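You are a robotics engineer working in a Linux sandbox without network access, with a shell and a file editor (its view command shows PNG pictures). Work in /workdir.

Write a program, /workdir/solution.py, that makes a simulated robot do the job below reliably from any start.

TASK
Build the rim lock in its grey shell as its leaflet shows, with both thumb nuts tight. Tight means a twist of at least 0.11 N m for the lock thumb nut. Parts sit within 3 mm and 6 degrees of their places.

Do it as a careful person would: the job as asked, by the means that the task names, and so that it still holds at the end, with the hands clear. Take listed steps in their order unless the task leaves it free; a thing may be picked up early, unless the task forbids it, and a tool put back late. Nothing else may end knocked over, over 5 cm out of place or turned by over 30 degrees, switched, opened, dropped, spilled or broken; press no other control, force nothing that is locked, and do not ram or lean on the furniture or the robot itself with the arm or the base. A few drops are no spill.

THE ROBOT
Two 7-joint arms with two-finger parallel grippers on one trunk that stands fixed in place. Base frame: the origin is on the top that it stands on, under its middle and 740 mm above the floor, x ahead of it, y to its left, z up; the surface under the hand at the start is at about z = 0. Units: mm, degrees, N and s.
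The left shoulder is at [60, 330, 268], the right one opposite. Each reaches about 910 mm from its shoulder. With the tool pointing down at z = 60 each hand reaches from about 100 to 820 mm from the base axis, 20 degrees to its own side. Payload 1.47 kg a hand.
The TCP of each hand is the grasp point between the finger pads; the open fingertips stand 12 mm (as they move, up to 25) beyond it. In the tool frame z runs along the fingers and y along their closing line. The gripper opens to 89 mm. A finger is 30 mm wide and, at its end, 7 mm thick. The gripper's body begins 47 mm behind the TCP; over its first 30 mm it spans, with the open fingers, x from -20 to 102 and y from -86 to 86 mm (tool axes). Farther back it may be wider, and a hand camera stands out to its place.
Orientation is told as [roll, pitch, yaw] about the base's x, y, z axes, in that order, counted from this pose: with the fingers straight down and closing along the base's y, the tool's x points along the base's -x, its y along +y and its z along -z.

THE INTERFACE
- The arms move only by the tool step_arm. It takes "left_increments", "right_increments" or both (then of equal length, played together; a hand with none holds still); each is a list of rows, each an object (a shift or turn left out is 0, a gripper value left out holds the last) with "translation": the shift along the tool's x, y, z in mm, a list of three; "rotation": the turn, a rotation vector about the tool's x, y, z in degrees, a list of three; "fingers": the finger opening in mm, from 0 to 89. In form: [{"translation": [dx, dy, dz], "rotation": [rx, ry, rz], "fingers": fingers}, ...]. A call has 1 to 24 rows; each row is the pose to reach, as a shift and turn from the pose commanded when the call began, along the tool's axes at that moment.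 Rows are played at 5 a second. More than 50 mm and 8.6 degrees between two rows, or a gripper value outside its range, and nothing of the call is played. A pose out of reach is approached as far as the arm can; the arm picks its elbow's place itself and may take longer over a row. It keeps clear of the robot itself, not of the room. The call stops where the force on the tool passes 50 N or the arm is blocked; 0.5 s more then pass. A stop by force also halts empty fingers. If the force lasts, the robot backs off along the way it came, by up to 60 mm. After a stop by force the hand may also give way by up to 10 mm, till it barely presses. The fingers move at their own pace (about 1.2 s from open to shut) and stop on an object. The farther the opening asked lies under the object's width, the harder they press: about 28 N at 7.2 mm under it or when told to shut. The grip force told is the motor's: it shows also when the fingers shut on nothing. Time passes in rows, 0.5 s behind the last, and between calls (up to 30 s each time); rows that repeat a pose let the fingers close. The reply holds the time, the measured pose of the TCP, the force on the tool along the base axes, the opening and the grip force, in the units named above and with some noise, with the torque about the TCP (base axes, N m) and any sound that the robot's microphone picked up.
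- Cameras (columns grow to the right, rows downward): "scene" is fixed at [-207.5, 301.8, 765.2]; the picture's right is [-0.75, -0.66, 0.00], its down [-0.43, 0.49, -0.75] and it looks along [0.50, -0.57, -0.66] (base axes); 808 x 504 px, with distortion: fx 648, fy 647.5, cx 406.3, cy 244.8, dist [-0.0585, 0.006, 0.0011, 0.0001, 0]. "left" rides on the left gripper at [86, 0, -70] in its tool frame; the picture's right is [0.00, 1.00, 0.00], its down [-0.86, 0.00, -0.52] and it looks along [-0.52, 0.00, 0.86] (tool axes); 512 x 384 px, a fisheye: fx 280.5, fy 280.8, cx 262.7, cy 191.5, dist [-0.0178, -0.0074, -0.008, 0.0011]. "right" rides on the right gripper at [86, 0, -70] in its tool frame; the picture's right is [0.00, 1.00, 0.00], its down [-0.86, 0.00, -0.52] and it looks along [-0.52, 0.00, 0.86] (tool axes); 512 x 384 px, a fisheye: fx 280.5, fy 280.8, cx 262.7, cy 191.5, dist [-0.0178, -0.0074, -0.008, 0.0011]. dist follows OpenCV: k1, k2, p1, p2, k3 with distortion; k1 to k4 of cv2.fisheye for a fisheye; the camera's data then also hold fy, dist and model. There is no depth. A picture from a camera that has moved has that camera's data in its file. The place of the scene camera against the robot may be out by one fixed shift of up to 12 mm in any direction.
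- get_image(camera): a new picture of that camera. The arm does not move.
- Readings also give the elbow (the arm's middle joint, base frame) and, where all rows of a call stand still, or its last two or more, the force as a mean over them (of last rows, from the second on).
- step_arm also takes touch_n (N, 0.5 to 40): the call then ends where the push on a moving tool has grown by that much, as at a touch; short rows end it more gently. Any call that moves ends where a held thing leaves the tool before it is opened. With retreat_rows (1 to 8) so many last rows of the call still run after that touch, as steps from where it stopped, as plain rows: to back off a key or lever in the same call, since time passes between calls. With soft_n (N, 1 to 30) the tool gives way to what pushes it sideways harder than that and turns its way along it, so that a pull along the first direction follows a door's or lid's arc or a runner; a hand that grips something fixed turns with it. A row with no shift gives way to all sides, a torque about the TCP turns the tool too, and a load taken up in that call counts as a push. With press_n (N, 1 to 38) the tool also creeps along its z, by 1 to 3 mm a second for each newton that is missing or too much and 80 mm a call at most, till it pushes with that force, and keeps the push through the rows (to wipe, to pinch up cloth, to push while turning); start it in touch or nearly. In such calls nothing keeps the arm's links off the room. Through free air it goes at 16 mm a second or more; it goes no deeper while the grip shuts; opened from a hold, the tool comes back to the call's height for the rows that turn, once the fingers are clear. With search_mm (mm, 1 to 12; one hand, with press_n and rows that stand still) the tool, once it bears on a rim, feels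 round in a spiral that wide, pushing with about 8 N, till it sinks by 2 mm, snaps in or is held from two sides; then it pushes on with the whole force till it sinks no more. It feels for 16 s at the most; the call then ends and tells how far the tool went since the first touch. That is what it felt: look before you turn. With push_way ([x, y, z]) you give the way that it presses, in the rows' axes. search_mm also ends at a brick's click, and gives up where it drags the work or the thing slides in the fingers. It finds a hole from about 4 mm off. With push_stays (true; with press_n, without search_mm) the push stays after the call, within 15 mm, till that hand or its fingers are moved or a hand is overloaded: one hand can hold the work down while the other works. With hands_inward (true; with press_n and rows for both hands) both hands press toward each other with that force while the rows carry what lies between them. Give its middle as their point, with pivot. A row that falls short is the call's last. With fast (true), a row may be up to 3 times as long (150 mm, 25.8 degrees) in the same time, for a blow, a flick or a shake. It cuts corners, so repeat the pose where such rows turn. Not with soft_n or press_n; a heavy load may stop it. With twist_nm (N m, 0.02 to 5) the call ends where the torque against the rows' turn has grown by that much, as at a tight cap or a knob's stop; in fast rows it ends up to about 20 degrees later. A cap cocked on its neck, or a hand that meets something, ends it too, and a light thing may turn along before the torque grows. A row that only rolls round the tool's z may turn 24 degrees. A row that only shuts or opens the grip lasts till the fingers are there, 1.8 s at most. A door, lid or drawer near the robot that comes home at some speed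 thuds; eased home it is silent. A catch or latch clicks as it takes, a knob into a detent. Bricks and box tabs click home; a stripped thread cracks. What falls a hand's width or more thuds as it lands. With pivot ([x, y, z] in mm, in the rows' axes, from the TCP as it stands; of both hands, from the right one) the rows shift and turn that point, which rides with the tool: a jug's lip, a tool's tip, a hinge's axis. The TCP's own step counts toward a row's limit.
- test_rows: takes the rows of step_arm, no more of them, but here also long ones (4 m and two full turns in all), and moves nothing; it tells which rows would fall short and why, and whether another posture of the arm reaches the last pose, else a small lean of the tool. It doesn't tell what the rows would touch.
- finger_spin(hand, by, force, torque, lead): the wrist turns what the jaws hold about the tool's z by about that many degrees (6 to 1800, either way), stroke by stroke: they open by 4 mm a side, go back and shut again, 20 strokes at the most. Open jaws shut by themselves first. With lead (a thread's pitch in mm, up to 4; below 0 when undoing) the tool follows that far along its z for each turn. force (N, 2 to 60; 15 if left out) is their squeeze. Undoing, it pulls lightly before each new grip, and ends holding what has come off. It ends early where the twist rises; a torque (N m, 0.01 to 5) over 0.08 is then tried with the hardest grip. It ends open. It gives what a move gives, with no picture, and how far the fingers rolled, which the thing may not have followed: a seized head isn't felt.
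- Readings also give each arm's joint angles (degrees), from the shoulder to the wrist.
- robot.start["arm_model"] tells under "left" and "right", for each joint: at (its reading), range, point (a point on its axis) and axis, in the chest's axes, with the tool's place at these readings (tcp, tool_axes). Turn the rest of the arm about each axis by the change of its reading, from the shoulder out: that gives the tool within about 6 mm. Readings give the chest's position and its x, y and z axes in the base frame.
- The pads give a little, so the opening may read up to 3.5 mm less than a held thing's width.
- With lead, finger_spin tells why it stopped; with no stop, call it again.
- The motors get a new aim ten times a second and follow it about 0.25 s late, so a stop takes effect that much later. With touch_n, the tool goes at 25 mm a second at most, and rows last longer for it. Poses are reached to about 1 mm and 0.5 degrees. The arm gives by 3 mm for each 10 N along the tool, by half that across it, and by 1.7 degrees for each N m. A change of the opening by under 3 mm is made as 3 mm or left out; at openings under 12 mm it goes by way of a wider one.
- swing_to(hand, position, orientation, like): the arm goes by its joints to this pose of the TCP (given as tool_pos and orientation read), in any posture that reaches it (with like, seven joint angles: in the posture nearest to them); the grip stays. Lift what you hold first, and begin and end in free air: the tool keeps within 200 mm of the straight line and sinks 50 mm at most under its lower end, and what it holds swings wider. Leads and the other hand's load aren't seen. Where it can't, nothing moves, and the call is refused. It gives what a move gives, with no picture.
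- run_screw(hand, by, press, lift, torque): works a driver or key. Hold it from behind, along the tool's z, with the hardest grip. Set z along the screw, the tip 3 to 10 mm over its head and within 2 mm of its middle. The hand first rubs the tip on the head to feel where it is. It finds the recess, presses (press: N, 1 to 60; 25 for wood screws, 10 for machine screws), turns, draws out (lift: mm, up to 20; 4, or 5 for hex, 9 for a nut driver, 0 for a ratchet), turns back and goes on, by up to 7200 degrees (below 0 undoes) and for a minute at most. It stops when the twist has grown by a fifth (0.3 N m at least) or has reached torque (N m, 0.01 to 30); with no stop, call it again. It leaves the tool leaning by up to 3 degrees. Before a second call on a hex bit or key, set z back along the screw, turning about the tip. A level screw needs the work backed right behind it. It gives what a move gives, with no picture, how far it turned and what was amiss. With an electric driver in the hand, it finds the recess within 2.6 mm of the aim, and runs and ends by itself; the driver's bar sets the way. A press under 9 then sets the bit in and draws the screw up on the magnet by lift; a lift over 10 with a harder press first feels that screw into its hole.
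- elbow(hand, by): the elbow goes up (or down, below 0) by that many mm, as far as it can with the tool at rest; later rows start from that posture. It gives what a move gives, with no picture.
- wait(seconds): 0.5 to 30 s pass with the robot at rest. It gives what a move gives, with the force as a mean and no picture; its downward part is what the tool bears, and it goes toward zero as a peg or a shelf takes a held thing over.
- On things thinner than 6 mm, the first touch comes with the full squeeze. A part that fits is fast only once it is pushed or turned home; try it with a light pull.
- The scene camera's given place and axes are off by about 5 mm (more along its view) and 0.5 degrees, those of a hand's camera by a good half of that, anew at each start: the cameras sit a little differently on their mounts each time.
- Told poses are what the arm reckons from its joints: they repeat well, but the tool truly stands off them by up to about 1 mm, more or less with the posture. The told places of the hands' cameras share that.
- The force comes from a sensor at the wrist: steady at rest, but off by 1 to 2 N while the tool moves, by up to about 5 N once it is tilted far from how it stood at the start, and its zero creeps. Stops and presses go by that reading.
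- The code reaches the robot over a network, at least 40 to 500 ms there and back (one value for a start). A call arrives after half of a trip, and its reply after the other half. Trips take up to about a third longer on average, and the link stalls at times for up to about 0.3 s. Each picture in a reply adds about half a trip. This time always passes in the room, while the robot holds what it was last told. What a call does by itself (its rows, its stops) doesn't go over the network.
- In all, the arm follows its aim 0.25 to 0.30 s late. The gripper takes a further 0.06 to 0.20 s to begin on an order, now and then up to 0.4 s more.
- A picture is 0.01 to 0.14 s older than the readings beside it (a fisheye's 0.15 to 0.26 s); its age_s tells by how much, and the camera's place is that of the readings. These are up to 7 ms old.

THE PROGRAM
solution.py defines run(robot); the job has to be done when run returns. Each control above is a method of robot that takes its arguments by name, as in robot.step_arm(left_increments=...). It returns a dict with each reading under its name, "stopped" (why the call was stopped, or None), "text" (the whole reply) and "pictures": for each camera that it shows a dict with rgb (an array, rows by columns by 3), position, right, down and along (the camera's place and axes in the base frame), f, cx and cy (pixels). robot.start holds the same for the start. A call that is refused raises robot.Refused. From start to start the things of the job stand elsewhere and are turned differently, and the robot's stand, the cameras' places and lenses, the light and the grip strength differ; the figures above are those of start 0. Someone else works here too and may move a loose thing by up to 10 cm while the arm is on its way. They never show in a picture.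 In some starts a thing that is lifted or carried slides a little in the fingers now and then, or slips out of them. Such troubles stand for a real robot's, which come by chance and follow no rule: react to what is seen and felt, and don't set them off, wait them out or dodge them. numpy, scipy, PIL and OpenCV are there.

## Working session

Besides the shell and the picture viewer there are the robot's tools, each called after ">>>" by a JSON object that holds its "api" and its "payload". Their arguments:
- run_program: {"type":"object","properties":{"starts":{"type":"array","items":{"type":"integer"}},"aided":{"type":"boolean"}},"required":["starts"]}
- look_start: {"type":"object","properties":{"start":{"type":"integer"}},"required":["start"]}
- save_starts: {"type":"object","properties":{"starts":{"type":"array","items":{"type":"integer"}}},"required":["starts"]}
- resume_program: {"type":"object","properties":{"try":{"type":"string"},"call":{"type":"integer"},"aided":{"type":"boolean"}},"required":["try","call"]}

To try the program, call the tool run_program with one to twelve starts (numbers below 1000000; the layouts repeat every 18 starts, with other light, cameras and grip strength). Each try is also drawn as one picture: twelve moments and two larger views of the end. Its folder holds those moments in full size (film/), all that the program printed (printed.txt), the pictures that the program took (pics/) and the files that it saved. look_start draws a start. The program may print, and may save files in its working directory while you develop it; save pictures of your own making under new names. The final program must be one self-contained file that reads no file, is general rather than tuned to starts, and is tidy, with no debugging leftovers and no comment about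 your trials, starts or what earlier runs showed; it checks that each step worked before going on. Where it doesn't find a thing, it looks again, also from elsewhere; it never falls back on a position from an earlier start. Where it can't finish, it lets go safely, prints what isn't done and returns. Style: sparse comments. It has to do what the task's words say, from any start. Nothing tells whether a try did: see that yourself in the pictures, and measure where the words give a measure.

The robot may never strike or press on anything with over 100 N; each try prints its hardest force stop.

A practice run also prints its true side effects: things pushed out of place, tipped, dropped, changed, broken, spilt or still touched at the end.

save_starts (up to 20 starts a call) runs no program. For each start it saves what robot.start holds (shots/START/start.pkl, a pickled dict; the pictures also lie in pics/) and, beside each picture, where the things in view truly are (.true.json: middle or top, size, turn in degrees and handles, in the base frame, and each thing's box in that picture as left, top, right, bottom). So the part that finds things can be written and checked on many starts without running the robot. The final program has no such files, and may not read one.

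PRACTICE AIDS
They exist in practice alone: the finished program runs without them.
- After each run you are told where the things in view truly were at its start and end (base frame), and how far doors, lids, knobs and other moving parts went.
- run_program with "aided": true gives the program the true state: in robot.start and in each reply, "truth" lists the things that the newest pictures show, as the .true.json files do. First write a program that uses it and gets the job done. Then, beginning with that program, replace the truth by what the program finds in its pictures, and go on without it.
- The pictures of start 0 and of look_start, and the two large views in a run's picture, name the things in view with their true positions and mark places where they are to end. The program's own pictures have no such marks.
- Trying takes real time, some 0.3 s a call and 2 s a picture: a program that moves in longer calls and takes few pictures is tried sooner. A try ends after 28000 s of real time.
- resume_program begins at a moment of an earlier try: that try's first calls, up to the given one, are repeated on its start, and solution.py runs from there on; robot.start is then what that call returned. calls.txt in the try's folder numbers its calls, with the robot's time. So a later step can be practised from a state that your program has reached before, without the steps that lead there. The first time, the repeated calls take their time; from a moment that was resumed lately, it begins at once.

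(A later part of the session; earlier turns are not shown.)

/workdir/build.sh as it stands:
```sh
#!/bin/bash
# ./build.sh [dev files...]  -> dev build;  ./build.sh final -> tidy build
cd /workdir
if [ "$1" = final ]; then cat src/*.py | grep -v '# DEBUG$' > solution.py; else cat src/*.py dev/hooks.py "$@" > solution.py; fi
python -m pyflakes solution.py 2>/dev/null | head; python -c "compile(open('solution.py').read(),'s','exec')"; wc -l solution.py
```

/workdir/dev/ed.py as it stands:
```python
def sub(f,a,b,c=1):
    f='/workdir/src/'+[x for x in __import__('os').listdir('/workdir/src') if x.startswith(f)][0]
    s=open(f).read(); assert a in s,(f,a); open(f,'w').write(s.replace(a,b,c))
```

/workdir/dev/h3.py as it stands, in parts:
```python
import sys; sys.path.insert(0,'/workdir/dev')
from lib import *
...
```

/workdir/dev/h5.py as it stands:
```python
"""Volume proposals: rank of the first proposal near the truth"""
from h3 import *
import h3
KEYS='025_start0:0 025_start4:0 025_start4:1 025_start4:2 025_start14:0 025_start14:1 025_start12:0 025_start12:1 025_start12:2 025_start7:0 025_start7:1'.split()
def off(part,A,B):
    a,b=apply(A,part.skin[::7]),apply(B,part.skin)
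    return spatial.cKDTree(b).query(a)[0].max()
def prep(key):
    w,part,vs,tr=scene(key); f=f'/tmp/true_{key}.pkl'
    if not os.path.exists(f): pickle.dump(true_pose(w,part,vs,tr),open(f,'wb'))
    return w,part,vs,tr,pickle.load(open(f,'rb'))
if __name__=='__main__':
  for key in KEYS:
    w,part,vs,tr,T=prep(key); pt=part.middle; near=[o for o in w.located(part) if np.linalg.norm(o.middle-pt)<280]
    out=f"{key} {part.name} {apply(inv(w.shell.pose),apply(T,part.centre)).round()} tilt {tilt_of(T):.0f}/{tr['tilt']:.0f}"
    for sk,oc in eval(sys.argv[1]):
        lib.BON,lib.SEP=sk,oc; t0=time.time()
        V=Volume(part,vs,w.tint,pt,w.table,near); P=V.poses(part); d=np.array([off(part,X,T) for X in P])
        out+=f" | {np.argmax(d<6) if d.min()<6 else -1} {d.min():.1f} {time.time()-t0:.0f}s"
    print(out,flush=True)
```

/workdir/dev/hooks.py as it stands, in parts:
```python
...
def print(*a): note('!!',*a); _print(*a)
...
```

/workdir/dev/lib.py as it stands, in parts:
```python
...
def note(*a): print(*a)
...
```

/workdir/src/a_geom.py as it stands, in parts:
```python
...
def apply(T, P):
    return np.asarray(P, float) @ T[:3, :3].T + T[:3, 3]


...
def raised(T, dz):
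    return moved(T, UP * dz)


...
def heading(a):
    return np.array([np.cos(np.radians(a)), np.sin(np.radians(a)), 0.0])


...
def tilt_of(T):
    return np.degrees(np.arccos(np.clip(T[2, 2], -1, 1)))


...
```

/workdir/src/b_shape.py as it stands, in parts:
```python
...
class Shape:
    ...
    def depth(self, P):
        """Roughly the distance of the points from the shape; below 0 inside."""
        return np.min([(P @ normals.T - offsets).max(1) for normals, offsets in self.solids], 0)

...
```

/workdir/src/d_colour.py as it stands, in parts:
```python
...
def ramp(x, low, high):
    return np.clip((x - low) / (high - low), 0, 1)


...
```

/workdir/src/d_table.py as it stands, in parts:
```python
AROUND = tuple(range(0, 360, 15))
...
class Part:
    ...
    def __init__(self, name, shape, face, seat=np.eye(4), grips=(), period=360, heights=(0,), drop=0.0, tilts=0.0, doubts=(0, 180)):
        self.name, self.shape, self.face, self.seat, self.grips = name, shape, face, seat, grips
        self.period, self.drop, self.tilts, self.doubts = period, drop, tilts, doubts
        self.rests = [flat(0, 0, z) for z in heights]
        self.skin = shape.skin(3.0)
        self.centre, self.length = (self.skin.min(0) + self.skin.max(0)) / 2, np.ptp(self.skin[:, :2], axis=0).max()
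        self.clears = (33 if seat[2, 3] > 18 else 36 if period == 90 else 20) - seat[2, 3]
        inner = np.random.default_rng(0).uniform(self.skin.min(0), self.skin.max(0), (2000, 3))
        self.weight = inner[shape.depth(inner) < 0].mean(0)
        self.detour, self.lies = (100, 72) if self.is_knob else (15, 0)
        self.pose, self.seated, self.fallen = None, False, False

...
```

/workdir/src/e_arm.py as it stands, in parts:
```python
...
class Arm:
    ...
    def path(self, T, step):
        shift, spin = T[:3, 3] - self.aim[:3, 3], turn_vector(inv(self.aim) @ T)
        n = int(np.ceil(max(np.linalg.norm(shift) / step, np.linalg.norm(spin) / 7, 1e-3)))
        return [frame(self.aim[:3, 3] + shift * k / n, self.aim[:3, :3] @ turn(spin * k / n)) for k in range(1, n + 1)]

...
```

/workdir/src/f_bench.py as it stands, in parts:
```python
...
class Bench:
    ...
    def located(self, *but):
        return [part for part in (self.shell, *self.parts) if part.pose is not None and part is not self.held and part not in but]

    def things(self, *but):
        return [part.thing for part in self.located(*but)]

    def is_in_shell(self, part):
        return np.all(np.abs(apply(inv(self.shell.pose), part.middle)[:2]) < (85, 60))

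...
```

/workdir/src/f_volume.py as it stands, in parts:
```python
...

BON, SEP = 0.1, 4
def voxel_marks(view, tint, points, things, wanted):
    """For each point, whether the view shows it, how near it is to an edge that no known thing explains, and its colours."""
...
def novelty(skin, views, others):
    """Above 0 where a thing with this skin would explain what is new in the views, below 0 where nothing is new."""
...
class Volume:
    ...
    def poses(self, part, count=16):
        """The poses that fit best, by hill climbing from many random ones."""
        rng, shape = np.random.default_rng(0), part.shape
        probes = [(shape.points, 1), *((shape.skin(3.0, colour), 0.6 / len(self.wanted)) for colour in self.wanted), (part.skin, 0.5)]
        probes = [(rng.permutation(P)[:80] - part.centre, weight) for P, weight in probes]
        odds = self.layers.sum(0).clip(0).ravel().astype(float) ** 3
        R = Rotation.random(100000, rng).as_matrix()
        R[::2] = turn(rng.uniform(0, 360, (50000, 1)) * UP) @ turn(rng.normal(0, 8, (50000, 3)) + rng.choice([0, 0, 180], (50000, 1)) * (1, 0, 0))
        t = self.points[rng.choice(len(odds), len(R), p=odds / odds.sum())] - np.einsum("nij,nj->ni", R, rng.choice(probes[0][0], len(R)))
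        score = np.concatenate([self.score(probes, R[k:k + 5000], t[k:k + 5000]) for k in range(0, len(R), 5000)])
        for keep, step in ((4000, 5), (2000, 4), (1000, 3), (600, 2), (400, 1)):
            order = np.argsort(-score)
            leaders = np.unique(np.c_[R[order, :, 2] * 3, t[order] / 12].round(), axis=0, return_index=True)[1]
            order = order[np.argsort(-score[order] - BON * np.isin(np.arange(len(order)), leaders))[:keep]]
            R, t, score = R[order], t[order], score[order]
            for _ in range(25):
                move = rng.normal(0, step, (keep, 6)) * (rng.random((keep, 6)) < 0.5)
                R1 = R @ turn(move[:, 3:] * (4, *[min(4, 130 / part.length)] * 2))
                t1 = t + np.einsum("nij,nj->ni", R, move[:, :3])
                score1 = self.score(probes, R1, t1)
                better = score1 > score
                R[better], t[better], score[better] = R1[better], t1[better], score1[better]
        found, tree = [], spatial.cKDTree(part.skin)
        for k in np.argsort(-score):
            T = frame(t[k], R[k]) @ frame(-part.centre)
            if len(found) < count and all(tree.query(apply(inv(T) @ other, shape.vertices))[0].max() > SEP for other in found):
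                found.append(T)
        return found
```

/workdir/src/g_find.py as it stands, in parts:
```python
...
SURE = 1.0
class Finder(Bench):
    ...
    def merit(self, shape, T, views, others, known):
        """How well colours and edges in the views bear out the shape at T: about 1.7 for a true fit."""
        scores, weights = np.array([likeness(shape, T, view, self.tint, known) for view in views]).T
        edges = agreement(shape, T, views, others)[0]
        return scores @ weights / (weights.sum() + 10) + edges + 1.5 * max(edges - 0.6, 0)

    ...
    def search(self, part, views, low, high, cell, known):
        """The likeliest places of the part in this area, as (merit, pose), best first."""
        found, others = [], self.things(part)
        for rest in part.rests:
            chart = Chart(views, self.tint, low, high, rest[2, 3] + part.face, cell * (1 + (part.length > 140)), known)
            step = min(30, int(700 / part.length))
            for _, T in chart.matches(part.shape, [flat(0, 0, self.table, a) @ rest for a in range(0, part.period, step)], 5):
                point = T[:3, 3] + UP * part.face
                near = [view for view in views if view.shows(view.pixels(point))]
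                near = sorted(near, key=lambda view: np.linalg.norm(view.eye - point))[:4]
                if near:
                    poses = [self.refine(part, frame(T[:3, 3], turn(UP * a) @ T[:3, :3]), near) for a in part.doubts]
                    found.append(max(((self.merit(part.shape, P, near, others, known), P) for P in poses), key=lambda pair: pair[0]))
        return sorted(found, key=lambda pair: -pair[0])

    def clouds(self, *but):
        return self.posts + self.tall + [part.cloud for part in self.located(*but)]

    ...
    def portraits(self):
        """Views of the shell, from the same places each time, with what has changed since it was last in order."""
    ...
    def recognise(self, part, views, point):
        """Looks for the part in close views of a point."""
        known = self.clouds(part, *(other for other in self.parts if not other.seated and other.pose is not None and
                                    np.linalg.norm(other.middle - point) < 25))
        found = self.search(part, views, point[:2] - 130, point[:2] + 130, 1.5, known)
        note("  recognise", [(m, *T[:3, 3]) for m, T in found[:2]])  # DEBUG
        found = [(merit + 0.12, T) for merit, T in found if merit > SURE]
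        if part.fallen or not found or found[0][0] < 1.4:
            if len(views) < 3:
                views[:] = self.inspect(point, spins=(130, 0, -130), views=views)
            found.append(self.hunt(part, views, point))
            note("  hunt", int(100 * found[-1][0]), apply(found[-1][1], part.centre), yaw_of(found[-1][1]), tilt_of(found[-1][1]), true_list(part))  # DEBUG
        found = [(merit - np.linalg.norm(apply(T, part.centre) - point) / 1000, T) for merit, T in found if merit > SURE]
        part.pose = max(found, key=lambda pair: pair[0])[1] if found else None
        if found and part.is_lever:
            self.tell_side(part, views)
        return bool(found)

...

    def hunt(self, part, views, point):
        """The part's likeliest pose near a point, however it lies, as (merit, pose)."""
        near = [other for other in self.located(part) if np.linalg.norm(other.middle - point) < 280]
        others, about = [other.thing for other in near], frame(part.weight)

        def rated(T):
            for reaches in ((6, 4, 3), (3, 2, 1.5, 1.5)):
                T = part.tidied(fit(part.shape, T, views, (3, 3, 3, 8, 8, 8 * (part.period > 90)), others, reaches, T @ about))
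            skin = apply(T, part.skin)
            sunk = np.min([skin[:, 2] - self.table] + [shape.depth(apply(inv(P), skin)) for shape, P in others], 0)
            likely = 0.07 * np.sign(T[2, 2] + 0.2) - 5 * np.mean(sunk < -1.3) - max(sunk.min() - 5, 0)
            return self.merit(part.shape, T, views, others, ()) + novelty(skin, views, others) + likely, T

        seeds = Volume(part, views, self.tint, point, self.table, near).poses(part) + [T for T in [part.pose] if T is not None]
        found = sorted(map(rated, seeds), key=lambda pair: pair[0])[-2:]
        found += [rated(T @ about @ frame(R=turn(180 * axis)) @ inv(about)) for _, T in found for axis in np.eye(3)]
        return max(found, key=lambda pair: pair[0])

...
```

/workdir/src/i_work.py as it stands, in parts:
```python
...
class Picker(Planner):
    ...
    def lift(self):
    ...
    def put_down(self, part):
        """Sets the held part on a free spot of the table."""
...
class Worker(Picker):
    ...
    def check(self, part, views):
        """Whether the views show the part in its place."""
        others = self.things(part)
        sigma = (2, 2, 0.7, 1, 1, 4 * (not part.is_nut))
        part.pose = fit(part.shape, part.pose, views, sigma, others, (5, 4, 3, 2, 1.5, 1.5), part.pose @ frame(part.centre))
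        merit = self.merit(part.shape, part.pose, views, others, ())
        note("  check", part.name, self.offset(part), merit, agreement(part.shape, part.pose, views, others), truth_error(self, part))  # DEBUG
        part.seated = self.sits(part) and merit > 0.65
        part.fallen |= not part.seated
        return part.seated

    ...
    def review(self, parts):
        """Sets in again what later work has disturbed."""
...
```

```bash
cd /workdir && cat > /tmp/e.py <<'EOF'
import sys; sys.path.insert(0,'/workdir/dev')
from ed import sub
sub('f_v','BON, SEP = 0.1, 4\n','')
sub('f_v','BON *','0.1 *')
sub('f_v','> SEP for','> 3 + part.length / 27 for')
sub('g_','''    def hunt(self, part, views, point):
        """The part's likeliest pose near a point, however it lies, as (merit, pose)."""
        near = [other for other in self.located(part) if np.linalg.norm(other.middle - point) < 280]
''','''    def oddness(self, part, T):
        """How unlikely a pose is for being sunk into the shell or what is in it, or for resting on nothing."""
        skin = apply(T, part.fine_skin)
        fixed = [other.thing for other in self.located(part) if other.seated or other is self.shell]
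        sunk = np.min([skin[:, 2] - self.table] + [shape.depth(apply(inv(P), skin)) for shape, P in fixed], 0)
        odd = 8 * np.mean(sunk < -0.9)
        if np.all(np.abs(apply(inv(self.shell.pose), skin)[:, :2]) < (100, 75)):
            feet = skin[sunk < max(sunk.min(), 0) + 1.3, :2] - apply(T, part.weight)[:2]
            overhang = -(feet @ np.array([heading(a)[:2] for a in AROUND]).T).max(0).min()
            odd += max(sunk.min() - 2, 0) / 4 + 0.3 * ramp(overhang, 1, 8)
        return odd

    def hunt(self, part, views, point):
        """The part's likeliest pose near a point, however it lies, as (merit, pose)."""
        near = [other for other in self.located(part) if np.linalg.norm(other.middle - point) < 280]
''')
sub('g_','''            skin = apply(T, part.skin)
            sunk = np.min([skin[:, 2] - self.table] + [shape.depth(apply(inv(P), skin)) for shape, P in others], 0)
            likely = 0.07 * np.sign(T[2, 2] + 0.2) - 5 * np.mean(sunk < -1.3) - max(sunk.min() - 5, 0)
            return self.merit(part.shape, T, views, others, ()) + novelty(skin, views, others) + likely, T
''','''            likely = 0.07 * np.sign(T[2, 2] + 0.2) - self.oddness(part, T)
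            return self.merit(part.shape, T, views, others, ()) + novelty(apply(T, part.skin), views, others) + likely, T
''')
sub('g_','''        found = [(merit + 0.12, T) for merit, T in found if merit > SURE]
''','''        others = self.things(part)
        found = [(merit + 0.12 + novelty(apply(T, part.skin), views, others), T) for merit, T in found if merit > SURE]
''')
sub('g_','''                    found.append(max(((self.merit(part.shape, P, near, others, known), P) for P in poses), key=lambda pair: pair[0]))
''','''                    merit, T = max(((self.merit(part.shape, P, near, others, known), P) for P in poses), key=lambda pair: pair[0])
                    found.append((merit - self.oddness(part, T) * (np.linalg.norm(point - self.shell.middle) < 200), T))
''')
sub('d_t','''        self.skin = shape.skin(3.0)
        self.centre, self.length = (self.skin.min(0) + self.skin.max(0)) / 2, np.ptp(self.skin[:, :2], axis=0).max()
''','''        self.skin = shape.skin(3.0)
        self.centre, self.length = (self.skin.min(0) + self.skin.max(0)) / 2, np.ptp(self.skin[:, :2], axis=0).max()
        self.fine_skin = shape.skin(0.5 + self.length / 70)
''')
EOF
python /tmp/e.py; cat > dev/h6.py <<'EOF'
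"""recognise on saved scenes"""
from h5 import *
lib.note=lambda *a: None; lib.true_list=lambda p:''
for key in sys.argv[1:] or KEYS:
    w,part,vs,tr,T=prep(key); pt=part.middle; t0=time.time(); others=w.things(part)
    m,X=w.hunt(part,vs,pt); t1=time.time()
    f=lambda X:'%s tilt %.0f m %.2f n %.2f odd %.2f'%(apply(inv(w.shell.pose),apply(X,part.centre)).round(),tilt_of(X),w.merit(part.shape,X,vs,others,()),novelty(apply(X,part.skin),vs,others),w.oddness(part,X))
    s=w.search(part,vs,pt[:2]-130,pt[:2]+130,1.5,w.clouds(part))
    print(key,'TRUE',f(T),'| GOT %.2f off %.1f'%(m,off(part,X,T)),f(X),'| search %.2f off %.0f'%(s[0][0],off(part,s[0][1],T)) if s else '','%.0fs'%(t1-t0),flush=True)
EOF
cd dev; timeout 550 python -u h6.py
```

```text
025_start0:0 TRUE [ -5. -42.   8.] tilt 31 m 1.42 n 0.22 odd 0.00 | GOT 1.70 off 0.0 [ -5. -42.   8.] tilt 31 m 1.42 n 0.22 odd 0.00 | search -1.77 off 132 5s
025_start4:0 TRUE [ -7. -30.   5.] tilt 1 m 1.86 n 0.06 odd 0.02 | GOT 1.95 off 0.5 [ -7. -30.   5.] tilt 0 m 1.85 n 0.06 odd 0.02 | search -0.73 off 117 7s
025_start4:1 TRUE [-10. -42.   8.] tilt 32 m 1.04 n 0.27 odd 0.00 | GOT 1.31 off 0.7 [-11. -42.   8.] tilt 30 m 0.97 n 0.27 odd 0.00 | search -1.72 off 126 6s
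025_start4:2 TRUE [-10. -42.   9.] tilt 38 m 1.38 n 0.28 odd 0.00 | GOT 1.73 off 0.1 [-10. -42.   9.] tilt 38 m 1.38 n 0.28 odd 0.00 | search -1.93 off 125 6s
025_start14:0 TRUE [ -6. -42.   8.] tilt 32 m 1.27 n 0.24 odd 0.00 | GOT 1.58 off 0.0 [ -6. -42.   8.] tilt 32 m 1.27 n 0.24 odd 0.00 | search 0.29 off 104 5s
025_start14:1 TRUE [ -5. -42.   7.] tilt 31 m 1.15 n 0.25 odd 0.00 | GOT 1.47 off 0.1 [ -5. -42.   7.] tilt 31 m 1.15 n 0.25 odd 0.00 | search -1.69 off 72 7s
025_start12:0 TRUE [ -9. -34.  12.] tilt 40 m 1.56 n 0.19 odd 0.02 | GOT 1.79 off 0.0 [ -9. -34.  12.] tilt 40 m 1.56 n 0.19 odd 0.02 | search -1.82 off 119 6s
025_start12:1 TRUE [-11. -44.  15.] tilt 140 m 1.63 n 0.36 odd 0.00 | GOT 1.92 off 0.0 [-11. -44.  15.] tilt 140 m 1.63 n 0.36 odd 0.00 | search -1.80 off 125 6s
025_start12:2 TRUE [ -3. -42.   9.] tilt 37 m 1.76 n 0.27 odd 0.00 | GOT 2.10 off 0.0 [ -3. -42.   9.] tilt 37 m 1.76 n 0.27 odd 0.00 | search -1.83 off 129 5s
025_start7:0 TRUE [  4. -40.  21.] tilt 4 m 1.24 n 0.27 odd 0.00 | GOT 1.58 off 0.0 [  4. -40.  21.] tilt 4 m 1.24 n 0.27 odd 0.00 | search -1.77 off 89 7s
025_start7:1 TRUE [ -0. -43.   9.] tilt 140 m 1.48 n 0.24 odd 0.00 | GOT 1.74 off 0.2 [ -0. -43.   9.] tilt 40 m 1.43 n 0.24 odd 0.00 | search -1.69 off 80 5s
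```

```bash
cd /workdir && cat > /tmp/e.py <<'EOF'
import sys; sys.path.insert(0,'/workdir/dev')
from ed import sub
sub('g_','''        skin = apply(T, part.fine_skin)
''','''        skin = apply(raised(T, 0.3), part.fine_skin)
''')
sub('g_','''[skin[:, 2] - self.table] + [shape.depth(apply(inv(P), skin)) for shape, P in fixed]''','''[skin[:, 2] + 1 - self.table] + [shape.depth(apply(inv(P), skin)) for shape, P in fixed]''')
sub('i_','''        if not on_stud:
            self.lift()
            if plan.seat is None or aside:
                self.put_down(part)
                return aside
''','''        if not on_stud:
            from_shell = self.is_in_shell(part)
            self.lift()
            if plan.seat is None or aside:
                self.put_down(part)
                if from_shell and not self.named["cover"].seated:
                    self.record = self.portraits()
                    self.review()
                return aside
''')
sub('i_','''    def review(self, parts):
        """Sets in again what later work has disturbed."""
''','''    def review(self):
        """Sets in again what later work has disturbed."""
        parts = [part for part, after in itertools.pairwise(self.parts) if part.seated and not (part.is_lever and after.is_lever and after.seated)]
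''')
sub('i_','''        for k, part in enumerate(self.parts):
            note("=="''','''        for part in self.parts:
            note("=="''')
sub('i_','self.review([self.parts[0], *self.parts[3:k]])','self.review()')
EOF
python /tmp/e.py; ./build.sh
```

```text
2170 solution.py
```

>>> {"api": "run_program", "payload": {"starts": [40,41,42,43,44,45], "aided": true}}

```text
start 40: the program ran to its end; ended at 1539 s after 721 calls; force stops 0; side effects: none; picture: runs/026_start40/film.png
truly, at the start (base frame, mm): dead bolt middle [381.0, 56.0, 9.0], turned -177.0 degrees; brass lock lever middle [315.0, -27.0, 18.0], turned -93.0 degrees; black lock lever middle [265.0, -32.0, 18.0], turned -84.0 degrees; copper lock lever middle [216.0, -27.0, 18.0], turned -83.0 degrees; latch bolt middle [425.0, -47.0, 9.0], turned 58.0 degrees; lock follower middle [439.0, -398.0, 10.0], turned 119.0 degrees; latch spring middle [298.0, -414.0, 5.0], turned 165.0 degrees; lock cover middle [389.0, -539.0, 17.0], turned 12.0 degrees; door knob middle [163.0, -206.0, 38.0], turned -74.0 degrees; lock thumb nut middle [244.0, -162.0, 7.0], turned -25.0 degrees; lock thumb nut middle [211.0, -288.0, 7.0], turned 52.0 degrees; rim lock leaflet middle [613.0, -294.0, 133.0], turned -90.0 degrees
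truly, at the end (base frame, mm): dead bolt middle [322.0, -220.0, 31.0], turned -90.0 degrees; brass lock lever middle [321.0, -243.0, 27.0], turned -89.0 degrees; black lock lever middle [322.0, -243.0, 30.0], turned -90.0 degrees; copper lock lever middle [322.0, -243.0, 33.0], turned -89.0 degrees; latch bolt middle [379.0, -224.0, 31.0], turned -90.0 degrees; lock follower middle [361.0, -262.0, 32.0], turned -91.0 degrees; latch spring middle [383.0, -306.0, 27.0], turned -90.0 degrees; lock cover middle [350.0, -249.0, 50.0], turned -90.0 degrees; door knob middle [354.0, -262.0, 64.0], turned -88.0 degrees; lock thumb nut middle [353.0, -210.0, 52.0], turned -35.0 degrees; lock thumb nut middle [322.0, -308.0, 52.0], turned 37.0 degrees; rim lock leaflet middle [613.0, -294.0, 133.0], turned -90.0 degrees; black dimmer knob middle [225.0, 390.0, 17.0], turned -90.0 degrees
the latch bolt is no longer where it was; trying again
The lock is built and both thumb nuts are tight.

start 41: the program ran to its end; ended at 1345 s after 679 calls; force stops 0; side effects: none; picture: runs/026_start41/film.png
truly, at the start (base frame, mm): dead bolt middle [371.0, 168.0, 9.0], turned 15.0 degrees; brass lock lever middle [120.0, 31.0, 18.0], turned 2.0 degrees; black lock lever middle [132.0, -37.0, 18.0], turned 10.0 degrees; copper lock lever middle [130.0, -85.0, 18.0], turned 0.0 degrees; latch bolt middle [66.0, 132.0, 9.0], turned -30.0 degrees; lock follower middle [187.0, 165.0, 10.0], turned 61.0 degrees; latch spring middle [577.0, -140.0, 5.0], turned -166.0 degrees; lock cover middle [670.0, 76.0, 15.0], turned 56.0 degrees; door knob middle [355.0, -182.0, 38.0], turned 29.0 degrees; lock thumb nut middle [509.0, 42.0, 7.0], turned -141.0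 degrees; lock thumb nut middle [459.0, -65.0, 7.0], turned 122.0 degrees; rim lock leaflet middle [363.0, 320.0, 133.0], turned 2.0 degrees
truly, at the end (base frame, mm): dead bolt middle [319.0, 22.0, 31.0], turned 0.0 degrees; brass lock lever middle [343.0, 21.0, 27.0], turned 2.0 degrees; black lock lever middle [343.0, 22.0, 30.0], turned -2.0 degrees; copper lock lever middle [343.0, 21.0, 33.0], turned 1.0 degrees; latch bolt middle [324.0, 79.0, 31.0], turned 0.0 degrees; lock follower middle [363.0, 60.0, 32.0], turned 0.0 degrees; latch spring middle [406.0, 83.0, 27.0], turned -180.0 degrees; lock cover middle [351.0, 51.0, 50.0], turned 0.0 degrees; door knob middle [362.0, 54.0, 64.0], turned -1.0 degrees; lock thumb nut middle [408.0, 22.0, 52.0], turned -152.0 degrees; lock thumb nut middle [310.0, 53.0, 52.0], turned 145.0 degrees; rim lock leaflet middle [363.0, 320.0, 133.0], turned 2.0 degrees
The lock is built and both thumb nuts are tight.

start 42: the program ran to its end; ended at 1430 s after 827 calls; force stops 0; side effects: none; picture: runs/026_start42/film.png
truly, at the start (base frame, mm): dead bolt middle [82.0, -156.0, 9.0], turned 68.0 degrees; brass lock lever middle [327.0, -130.0, 18.0], turned -83.0 degrees; black lock lever middle [273.0, -127.0, 18.0], turned -93.0 degrees; copper lock lever middle [215.0, -130.0, 18.0], turned -90.0 degrees; latch bolt middle [388.0, -12.0, 9.0], turned 176.0 degrees; lock follower middle [210.0, -205.0, 10.0], turned -109.0 degrees; latch spring middle [452.0, -322.0, 5.0], turned 83.0 degrees; lock cover middle [359.0, -634.0, 18.0], turned 38.0 degrees; door knob middle [231.0, -351.0, 38.0], turned 84.0 degrees; lock thumb nut middle [224.0, -408.0, 7.0], turned -86.0 degrees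; lock thumb nut middle [241.0, -461.0, 7.0], turned -9.0 degrees; brass cover plate middle [390.0, 215.0, 20.0], turned -90.0 degrees; rim lock leaflet middle [602.0, -324.0, 133.0], turned -85.0 degrees
truly, at the end (base frame, mm): dead bolt middle [322.0, -319.0, 31.0], turned -90.0 degrees; brass lock lever middle [322.0, -343.0, 27.0], turned -89.0 degrees; black lock lever middle [322.0, -343.0, 30.0], turned -90.0 degrees; copper lock lever middle [321.0, -343.0, 33.0], turned -89.0 degrees; latch bolt middle [378.0, -324.0, 31.0], turned -90.0 degrees; lock follower middle [360.0, -362.0, 32.0], turned -89.0 degrees; latch spring middle [383.0, -406.0, 27.0], turned -91.0 degrees; lock cover middle [350.0, -350.0, 50.0], turned -90.0 degrees; door knob middle [354.0, -363.0, 64.0], turned 1.0 degrees; lock thumb nut middle [353.0, -310.0, 52.0], turned -42.0 degrees; lock thumb nut middle [322.0, -408.0, 52.0], turned -2.0 degrees; rim lock leaflet middle [602.0, -324.0, 133.0], turned -85.0 degrees
the latch spring has turned in the fingers; trying again
the fingers met something above the follower; trying again
The lock is built and both thumb nuts are tight.

start 43: the program ran to its end; ended at 1803 s after 1063 calls; force stops 0; side effects: none; picture: runs/026_start43/film.png
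truly, at the start (base frame, mm): dead bolt middle [340.0, -95.0, 9.0], turned 116.0 degrees; brass lock lever middle [272.0, -128.0, 18.0], turned -83.0 degrees; black lock lever middle [225.0, -128.0, 18.0], turned -92.0 degrees; copper lock lever middle [177.0, -128.0, 18.0], turned -84.0 degrees; latch bolt middle [413.0, -243.0, 9.0], turned 102.0 degrees; lock follower middle [145.0, -413.0, 10.0], turned 16.0 degrees; latch spring middle [56.0, -93.0, 5.0], turned -28.0 degrees; lock cover middle [369.0, -673.0, 15.0], turned -76.0 degrees; door knob middle [397.0, -448.0, 38.0], turned 153.0 degrees; lock thumb nut middle [192.0, -239.0, 7.0], turned -70.0 degrees; lock thumb nut middle [436.0, -374.0, 7.0], turned 14.0 degrees; rim lock leaflet middle [565.0, -342.0, 133.0], turned -89.0 degrees; brass cover plate middle [340.0, 215.0, 20.0], turned -90.0 degrees; yellow dimmer knob middle [175.0, 186.0, 17.0], turned -90.0 degrees; blue dimmer knob middle [175.0, 238.0, 17.0], turned -90.0 degrees
truly, at the end (base frame, mm): dead bolt middle [272.0, -319.0, 31.0], turned -90.0 degrees; brass lock lever middle [272.0, -343.0, 27.0], turned -91.0 degrees; black lock lever middle [272.0, -343.0, 30.0], turned -91.0 degrees; copper lock lever middle [272.0, -342.0, 33.0], turned -89.0 degrees; latch bolt middle [329.0, -324.0, 31.0], turned -90.0 degrees; lock follower middle [310.0, -362.0, 32.0], turned -90.0 degrees; lock cover middle [300.0, -350.0, 50.0], turned -90.0 degrees; door knob middle [304.0, -362.0, 64.0], turned 90.0 degrees; lock thumb nut middle [303.0, -310.0, 52.0], turned -130.0 degrees; lock thumb nut middle [272.0, -408.0, 52.0], turned 36.0 degrees; rim lock leaflet middle [565.0, -342.0, 133.0], turned -89.0 degrees
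stopped on the way; trying again
stopped on the way; trying again
stopped on the way; trying again
the latch bolt is not between the fingers; trying again
stopped on the way; trying again
stopped on the way; trying again
The lock is built and both thumb nuts are tight.

start 44: the program ran to its end; ended at 1323 s after 731 calls; force stops 0; side effects: none; picture: runs/026_start44/film.png
truly, at the start (base frame, mm): dead bolt middle [268.0, 77.0, 9.0], turned 158.0 degrees; brass lock lever middle [318.0, -30.0, 18.0], turned -85.0 degrees; black lock lever middle [272.0, -37.0, 18.0], turned -88.0 degrees; copper lock lever middle [222.0, -37.0, 18.0], turned -75.0 degrees; latch bolt middle [509.0, 117.0, 9.0], turned 5.0 degrees; lock follower middle [105.0, -408.0, 10.0], turned -179.0 degrees; latch spring middle [137.0, -244.0, 5.0], turned -172.0 degrees; lock cover middle [429.0, -541.0, 16.0], turned -3.0 degrees; door knob middle [250.0, -383.0, 38.0], turned 104.0 degrees; lock thumb nut middle [467.0, -185.0, 7.0], turned 57.0 degrees; lock thumb nut middle [317.0, -437.0, 7.0], turned 84.0 degrees; rim lock leaflet middle [610.0, -232.0, 133.0], turned -85.0 degrees
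truly, at the end (base frame, mm): dead bolt middle [322.0, -219.0, 31.0], turned -90.0 degrees; brass lock lever middle [321.0, -243.0, 27.0], turned -88.0 degrees; black lock lever middle [321.0, -243.0, 30.0], turned -90.0 degrees; copper lock lever middle [322.0, -243.0, 33.0], turned -89.0 degrees; latch bolt middle [379.0, -223.0, 31.0], turned -90.0 degrees; latch spring middle [383.0, -306.0, 27.0], turned -90.0 degrees; lock cover middle [351.0, -250.0, 50.0], turned -90.0 degrees; door knob middle [354.0, -262.0, 64.0], turned -179.0 degrees; lock thumb nut middle [353.0, -210.0, 52.0], turned 5.0 degrees; lock thumb nut middle [322.0, -308.0, 52.0], turned 104.0 degrees; rim lock leaflet middle [610.0, -232.0, 133.0], turned -85.0 degrees; black dimmer knob middle [225.0, 390.0, 17.0], turned -90.0 degrees
stopped on the way; trying again
stopped on the way; trying again
stopped on the way; trying again
The lock is built and both thumb nuts are tight.

start 45: the program ran to its end; ended at 2986 s after 1369 calls; force stops 0; side effects: none; picture: runs/026_start45/film.png
truly, at the start (base frame, mm): dead bolt middle [428.0, -48.0, 9.0], turned 29.0 degrees; brass lock lever middle [318.0, -222.0, 18.0], turned -79.0 degrees; black lock lever middle [259.0, -222.0, 18.0], turned -84.0 degrees; copper lock lever middle [211.0, -239.0, 18.0], turned -85.0 degrees; latch bolt middle [236.0, -109.0, 9.0], turned 76.0 degrees; lock follower middle [175.0, -475.0, 10.0], turned -33.0 degrees; latch spring middle [138.0, -545.0, 5.0], turned -167.0 degrees; lock cover middle [400.0, -675.0, 20.0], turned -90.0 degrees; door knob middle [56.0, -602.0, 38.0], turned -135.0 degrees; lock thumb nut middle [481.0, -725.0, 7.0], turned -95.0 degrees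; lock thumb nut middle [216.0, -530.0, 7.0], turned -76.0 degrees; brass cover plate middle [390.0, 115.0, 20.0], turned -90.0 degrees; yellow dimmer knob middle [225.0, 86.0, 17.0], turned -90.0 degrees; blue dimmer knob middle [225.0, 138.0, 17.0], turned -90.0 degrees; black dimmer knob middle [225.0, 190.0, 17.0], turned -90.0 degrees; rim lock leaflet middle [596.0, -356.0, 133.0], turned -92.0 degrees
truly, at the end (base frame, mm): dead bolt middle [322.0, -420.0, 31.0], turned -90.0 degrees; brass lock lever middle [322.0, -443.0, 27.0], turned -89.0 degrees; black lock lever middle [321.0, -443.0, 30.0], turned -90.0 degrees; copper lock lever middle [322.0, -443.0, 33.0], turned -89.0 degrees; latch bolt middle [379.0, -423.0, 31.0], turned -90.0 degrees; lock follower middle [175.0, -475.0, 10.0], turned -33.0 degrees; latch spring middle [382.0, -505.0, 27.0], turned 90.0 degrees; lock cover middle [400.0, -675.0, 20.0], turned -90.0 degrees; door knob middle [56.0, -602.0, 38.0], turned -135.0 degrees; lock thumb nut middle [481.0, -725.0, 7.0], turned -95.0 degrees; lock thumb nut middle [216.0, -530.0, 7.0], turned -76.0 degrees; black dimmer knob middle [225.0, 191.0, 17.0], turned -92.0 degrees; blue dimmer knob middle [225.0, 138.0, 17.0], turned -90.0 degrees; yellow dimmer knob middle [225.0, 86.0, 17.0], turned -90.0 degrees; brass cover plate middle [390.0, 115.0, 20.0], turned -90.0 degrees; switch panel leaflet middle [619.0, 330.0, 133.0], turned -90.0 degrees
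the dead bolt does not go in; trying again
the fingers met something above the latch bolt; trying again
stopped on the way; trying again
stopped on the way; trying again
the arm can't swing that way; trying again
the arm can't swing that way; trying again
the arm can't swing that way; trying again
the arm can't swing that way; trying again
the fingers met something above the follower; trying again
the fingers met something above the follower; trying again
the arm can't swing that way; trying again
Stopping: the follower is not in its place.
Not in place: follower, cover, first thumb nut, second thumb nut, knob.
```

```bash
cd /workdir; for n in 43 44 45; do echo "## $n"; grep -n -E "^==|!!|STOP" runs/026_start$n/notes.txt | cut -c1-200 | head -50; done
```

```text
## 43
4:== dead bolt 104.90 27
30:== brass lever 247.20 43
47:== black lever 309.80 54
56:  STOP stopped in row 1 (right hand): the held thing left the tool; the commanded pose is now the measured one 0.23 0.09 (271.80 -342.40 85.90) 16.30 ()
57:!! stopped on the way; trying again
64:  STOP stopped in row 18 (right hand): the held thing left the tool; the commanded pose is now the measured one 98.39 3.59 (261.60 -564.00 118.40) 0.00 ()
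65:!! stopped on the way; trying again
106:== copper lever 685.20 96
114:  STOP stopped in row 4 (right hand): the held thing left the tool; the commanded pose is now the measured one 188.94 4.71 (215.50 -161.10 90.00) 16.00 ()
115:!! stopped on the way; trying again
131:== latch bolt 797.20 113
137:!! the latch bolt is not between the fingers; trying again
154:== latch spring 905.80 129
161:  STOP stopped in row 21 (right hand): the held thing left the tool; the commanded pose is now the measured one 67.26 8.39 (311.50 -237.90 102.60) 0.00 ()
162:!! stopped on the way; trying again
177:== follower 1022.40 147
203:== cover 1137.50 163
224:== first thumb nut 1204.60 174
253:== second thumb nut 1474.00 190
260:  STOP stopped in row 2 (right hand): the held thing left the tool; the commanded pose is now the measured one 2.79 0.78 (437.70 -374.70 39.50) 10.90 ()
261:!! stopped on the way; trying again
281:== knob 1738.20 209
300:!! The lock is built and both thumb nuts are tight.
## 44
4:== dead bolt 119.30 28
17:== brass lever 210.30 38
32:== black lever 275.40 48
47:== copper lever 340.40 58
62:== latch bolt 407.00 68
76:== latch spring 480.80 78
101:== follower 612.40 93
127:  STOP None 19.78 0.00 (105.10 -414.30 35.40) 18.00 ()
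128:!! stopped on the way; trying again
129:  STOP None 51.49 0.00 (105.10 -414.20 35.30) 18.00 ()
130:  STOP None 83.89 0.00 (104.80 -415.30 37.10) 18.00 ()
131:!! stopped on the way; trying again
132:  STOP None 49.69 0.00 (104.80 -415.20 37.10) 18.00 ()
133:  STOP None 80.80 0.00 (104.60 -416.60 39.90) 18.00 ()
134:!! stopped on the way; trying again
135:  STOP None 46.89 0.00 (104.60 -416.70 39.90) 18.00 ()
154:== cover 766.70 110
173:== first thumb nut 841.90 120
192:== second thumb nut 1051.90 131
208:== knob 1252.50 141
228:!! The lock is built and both thumb nuts are tight.
## 45
4:== dead bolt 145.80 28
37:!! the dead bolt does not go in; trying again
55:== brass lever 424.20 50
72:== black lever 510.50 61
89:== copper lever 592.90 72
114:== latch bolt 730.10 87
144:!! the fingers met something above the latch bolt; trying again
161:  STOP stopped in row 13 (right hand): the held thing left the tool; the commanded pose is now the measured one 170.02 44.48 (275.40 -675.90 96.50) 0.00 ()
162:!! stopped on the way; trying again
168:  STOP stopped in row 5 (right hand): the held thing left the tool; the commanded pose is now the measured one 0.66 0.34 (184.00 -677.10 73.70) 0.00 ()
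169:!! stopped on the way; trying again
193:== latch spring 1403.00 155
207:== follower 1485.40 165
232:!! the arm can't swing that way; trying again
249:!! the arm can't swing that way; trying again
277:!! the arm can't swing that way; trying again
281:!! the arm can't swing that way; trying again
287:!! the fingers met something above the follower; trying again
293:!! the fingers met something above the follower; trying again
297:!! the arm can't swing that way; trying again
298:!! Stopping: the follower is not in its place.
299:!! Not in place: follower, cover, first thumb nut, second thumb nut, knob.
```

```bash
cd /workdir && sed -n 207,297p runs/026_start45/notes.txt | cut -c1-210 | grep -v "carried" | head -70; echo; sed -n 101,140p runs/026_start44/notes.txt | cut -c1-230 | grep -v "carried" | uniq | tail -22
```

```text
== follower 1485.40 165
spotted (follower) missing
  recognise ((0.77 219.63 191.44 -0.21) (0.62 340.79 312.42 -0.16))
  hunt 108 (218.41 189.23 13.24) -19.84 97.29 (((175.00 -475.00 10.00) -33.00 0))
  push 10.11 (-611.45 -132.95 20.83) (0.20 -0.45 -0.87) 50 (-6.27 -16.87 0.00) True
    pushed (-7.70 -18.69 -0.18) (-0.50 0.20 0.00)
  recognise ((0.72 218.21 188.97 -0.21) (0.59 339.13 312.48 -0.20))
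  hunt 110 (219.02 189.20 13.83) -21.94 95.00 (((175.00 -475.00 10.00) -33.00 0))
  push 14.92 (-615.11 -132.21 20.78) (0.18 -0.46 -0.87) 50 (6.89 -16.63 0.00) True
    pushed (7.40 -18.90 -0.13) (-0.60 0.40 -0.30)
  recognise ((0.74 222.59 186.83 -0.14) (0.58 343.45 89.87 -0.17))
  hunt 111 (219.00 188.71 14.02) -16.49 94.27 (((175.00 -475.00 10.00) -33.00 0))
  push 19.40 (-627.97 -152.05 -20.58) (0.00 0.00 -1.00) 0 (-1.88 3.53 0.00) True
    pushed (-2.02 3.22 -0.62) (-3.30 -1.10 0.40)
  recognise ((0.73 221.95 192.09 -0.14) (0.61 343.85 89.00 -0.16))
  hunt 112 (219.35 188.99 13.67) -21.68 96.69 (((175.00 -475.00 10.00) -33.00 0))
  push 22.72 (-668.06 -111.19 21.35) (-0.45 -0.20 -0.87) 50 (-6.81 -16.66 0.00) True
    pushed (-7.09 -19.14 0.10) (-0.50 0.30 -0.40)
  recognise ((0.75 222.27 187.09 -0.13) (0.59 343.78 89.72 -0.17))
  hunt 109 (218.70 188.94 14.05) -21.08 96.31 (((175.00 -475.00 10.00) -33.00 0))
  push 26.94 (-604.79 -155.38 -3.02) (0.00 0.00 -1.00) 50 (-3.67 -1.59 0.00) True
    pushed (-5.09 -2.83 0.56) (-0.40 0.50 -0.40)
  recognise ((0.74 223.74 193.35 -0.09) (0.57 222.88 295.13 -0.14))
  hunt 111 (218.82 189.02 14.09) -19.68 95.47 (((175.00 -475.00 10.00) -33.00 0))
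  push 22.09 (-605.99 -113.89 -8.99) (0.12 0.32 -0.94) 50 (-3.75 1.38 0.00) True
!! the arm can't swing that way; trying again
  recognise ((0.76 222.96 186.67 -0.14) (0.56 222.97 295.97 -0.06))
  hunt 111 (218.94 189.13 13.72) -23.03 96.83 (((175.00 -475.00 10.00) -33.00 0))
  push 27.83 (-617.29 -136.98 11.51) (-0.15 -0.34 -0.93) 50 (6.58 -16.76 0.00) True
    pushed (6.62 -18.23 -0.03) (-0.70 0.40 0.10)
  recognise ((0.76 221.77 187.22 -0.16) (0.57 343.86 89.99 -0.18))
  hunt 110 (218.94 189.09 14.04) -21.54 95.62 (((175.00 -475.00 10.00) -33.00 0))
  push 23.61 (-671.68 -124.81 -20.63) (0.00 0.00 -1.00) 50 (3.71 -1.50 0.00) True
    rub 6.57
    pushed (1.21 -0.52 6.47) (-0.40 2.90 3.60)
  recognise ((0.76 222.02 186.96 -0.13) (0.57 343.21 89.33 -0.17))
  hunt 112 (218.80 189.05 13.92) -21.73 95.72 (((175.00 -475.00 10.00) -33.00 0))
  push 35.78 (-666.11 -109.76 20.78) (-0.45 -0.20 -0.87) 50 (-6.82 -16.66 0.00) True
    pushed (-7.53 -19.28 0.17) (-0.80 0.50 -0.30)
  recognise ((0.76 221.79 187.13 -0.17) (0.58 343.57 90.03 -0.17))
  hunt 109 (218.75 189.10 13.86) -24.87 98.14 (((175.00 -475.00 10.00) -33.00 0))
  push 38.08 (-630.82 -173.24 -10.96) (0.34 -0.16 -0.93) 50 (-3.61 1.72 0.00) True
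!! the arm can't swing that way; trying again
  recognise ((0.72 221.12 187.54 -0.14) (0.56 223.07 295.76 -0.02))
  hunt 111 (218.92 188.89 13.94) -19.88 94.59 (((175.00 -475.00 10.00) -33.00 0))
  push 39.91 (-633.26 -145.03 -1.76) (0.00 0.00 -1.00) 0 (7.49 -16.37 0.00) False
    pushed (-0.20 0.24 -10.04) (-1.00 0.60 -0.30)
  recognise ((0.77 228.87 190.15 -0.10) (0.56 223.15 295.95 -0.05))
  hunt 111 (220.37 189.21 13.30) -16.18 95.61 (((175.00 -475.00 10.00) -33.00 0))
  push 41.83 (-646.46 -147.49 -22.07) (0.00 0.00 -1.00) 0 (1.15 3.83 0.00) True
    rub 7.57
    pushed (0.28 0.62 7.57) (-6.00 -0.70 5.00)
  recognise ((0.75 230.07 190.43 -0.21) (0.57 344.11 89.44 -0.18))
  hunt 111 (220.89 188.92 13.25) -20.07 96.89 (((175.00 -475.00 10.00) -33.00 0))
  push 46.93 (-610.28 -139.58 23.74) (0.20 -0.45 -0.87) 50 (-3.64 -1.65 0.00) False
    rub -5.99
    pushed (-4.29 -0.22 -7.39) (0.20 0.00 1.80)
  recognise ((0.76 220.85 188.48 -0.14) (0.56 344.01 89.10 -0.17))
  hunt 110 (219.20 189.58 14.40) -9.69 90.97 (((175.00 -475.00 10.00) -33.00 0))
  push 44.69 (-662.52 -148.72 -20.87) (0.00 0.00 -1.00) 0 (3.29 2.28 0.00) True
    rub 6.57
    pushed (1.74 1.39 6.87) (-2.70 2.40 3.40)
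  recognise ((0.72 221.11 192.98 -0.14) (0.55 343.80 86.43 -0.15))
  hunt 106 (219.14 189.18 14.86) -8.23 90.00 (((175.00 -475.00 10.00) -33.00 0))
  push 46.85 (-660.03 -146.74 -20.27) (0.00 0.00 -1.00) 0 (3.95 -0.61 0.00) True
    rub 5.87
    pushed (0.35 -0.00 6.17) (-0.70 3.60 4.00)
  recognise ((0.73 221.26 193.23 -0.13) (0.60 338.34 311.67 -0.19))
  hunt 105 (218.53 189.40 15.94) -7.87 89.56 (((175.00 -475.00 10.00) -33.00 0))
  push 31.04 (-661.33 -112.18 -6.53) (0.05 0.34 -0.94) 50 (3.21 2.38 0.00) True

== follower 612.40 93
  recognise ((1.56 104.76 -400.93 0.14) (0.30 -24.99 -314.61 0.26))
    test right hand would fall short: row 2 (row 2: the arm would meet the robot's body; short by 21.0 mm and 0.0 degrees; no clear posture reaches the last pose from here; it does with the tool turned by [0.0
    test right hand would fall short: row 2 (row 2: the arm would meet the robot's body; short by 12.0 mm and 0.0 degrees; no clear posture reaches the last pose from here; it does with the tool turned by [0.0
    test every row is in reach
  plan pinch 30.00 cost 21.55 span 18.30 opening 28.30 seat False
  pick 1.25 [#95 true [105.0, -408.0, 10.0] yaw -179.0 tilt 0 | est [ 104.8 -407.5   10. ] -179.5]
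  touch 0.88
  width 18.00
  STOP None 19.78 0.00 (105.10 -414.30 35.40) 18.00 ()
!! stopped on the way; trying again
  STOP None 51.49 0.00 (105.10 -414.20 35.30) 18.00 ()
  STOP None 83.89 0.00 (104.80 -415.30 37.10) 18.00 ()
!! stopped on the way; trying again
  STOP None 49.69 0.00 (104.80 -415.20 37.10) 18.00 ()
  STOP None 80.80 0.00 (104.60 -416.60 39.90) 18.00 ()
!! stopped on the way; trying again
  STOP None 46.89 0.00 (104.60 -416.70 39.90) 18.00 ()
  put down (260.74 -638.35) 0.00 1.41
  recognise ((1.60 260.95 -639.45 0.48) (0.66 134.31 -769.96 0.31))
  hunt 168 (264.17 -645.09 10.37) -150.15 0.00 (((264.00 -645.00 10.00) -150.00 0))
  plan (0 0 0) 0.00 cost 1.03 span 18.30 opening 28.30 seat True
```

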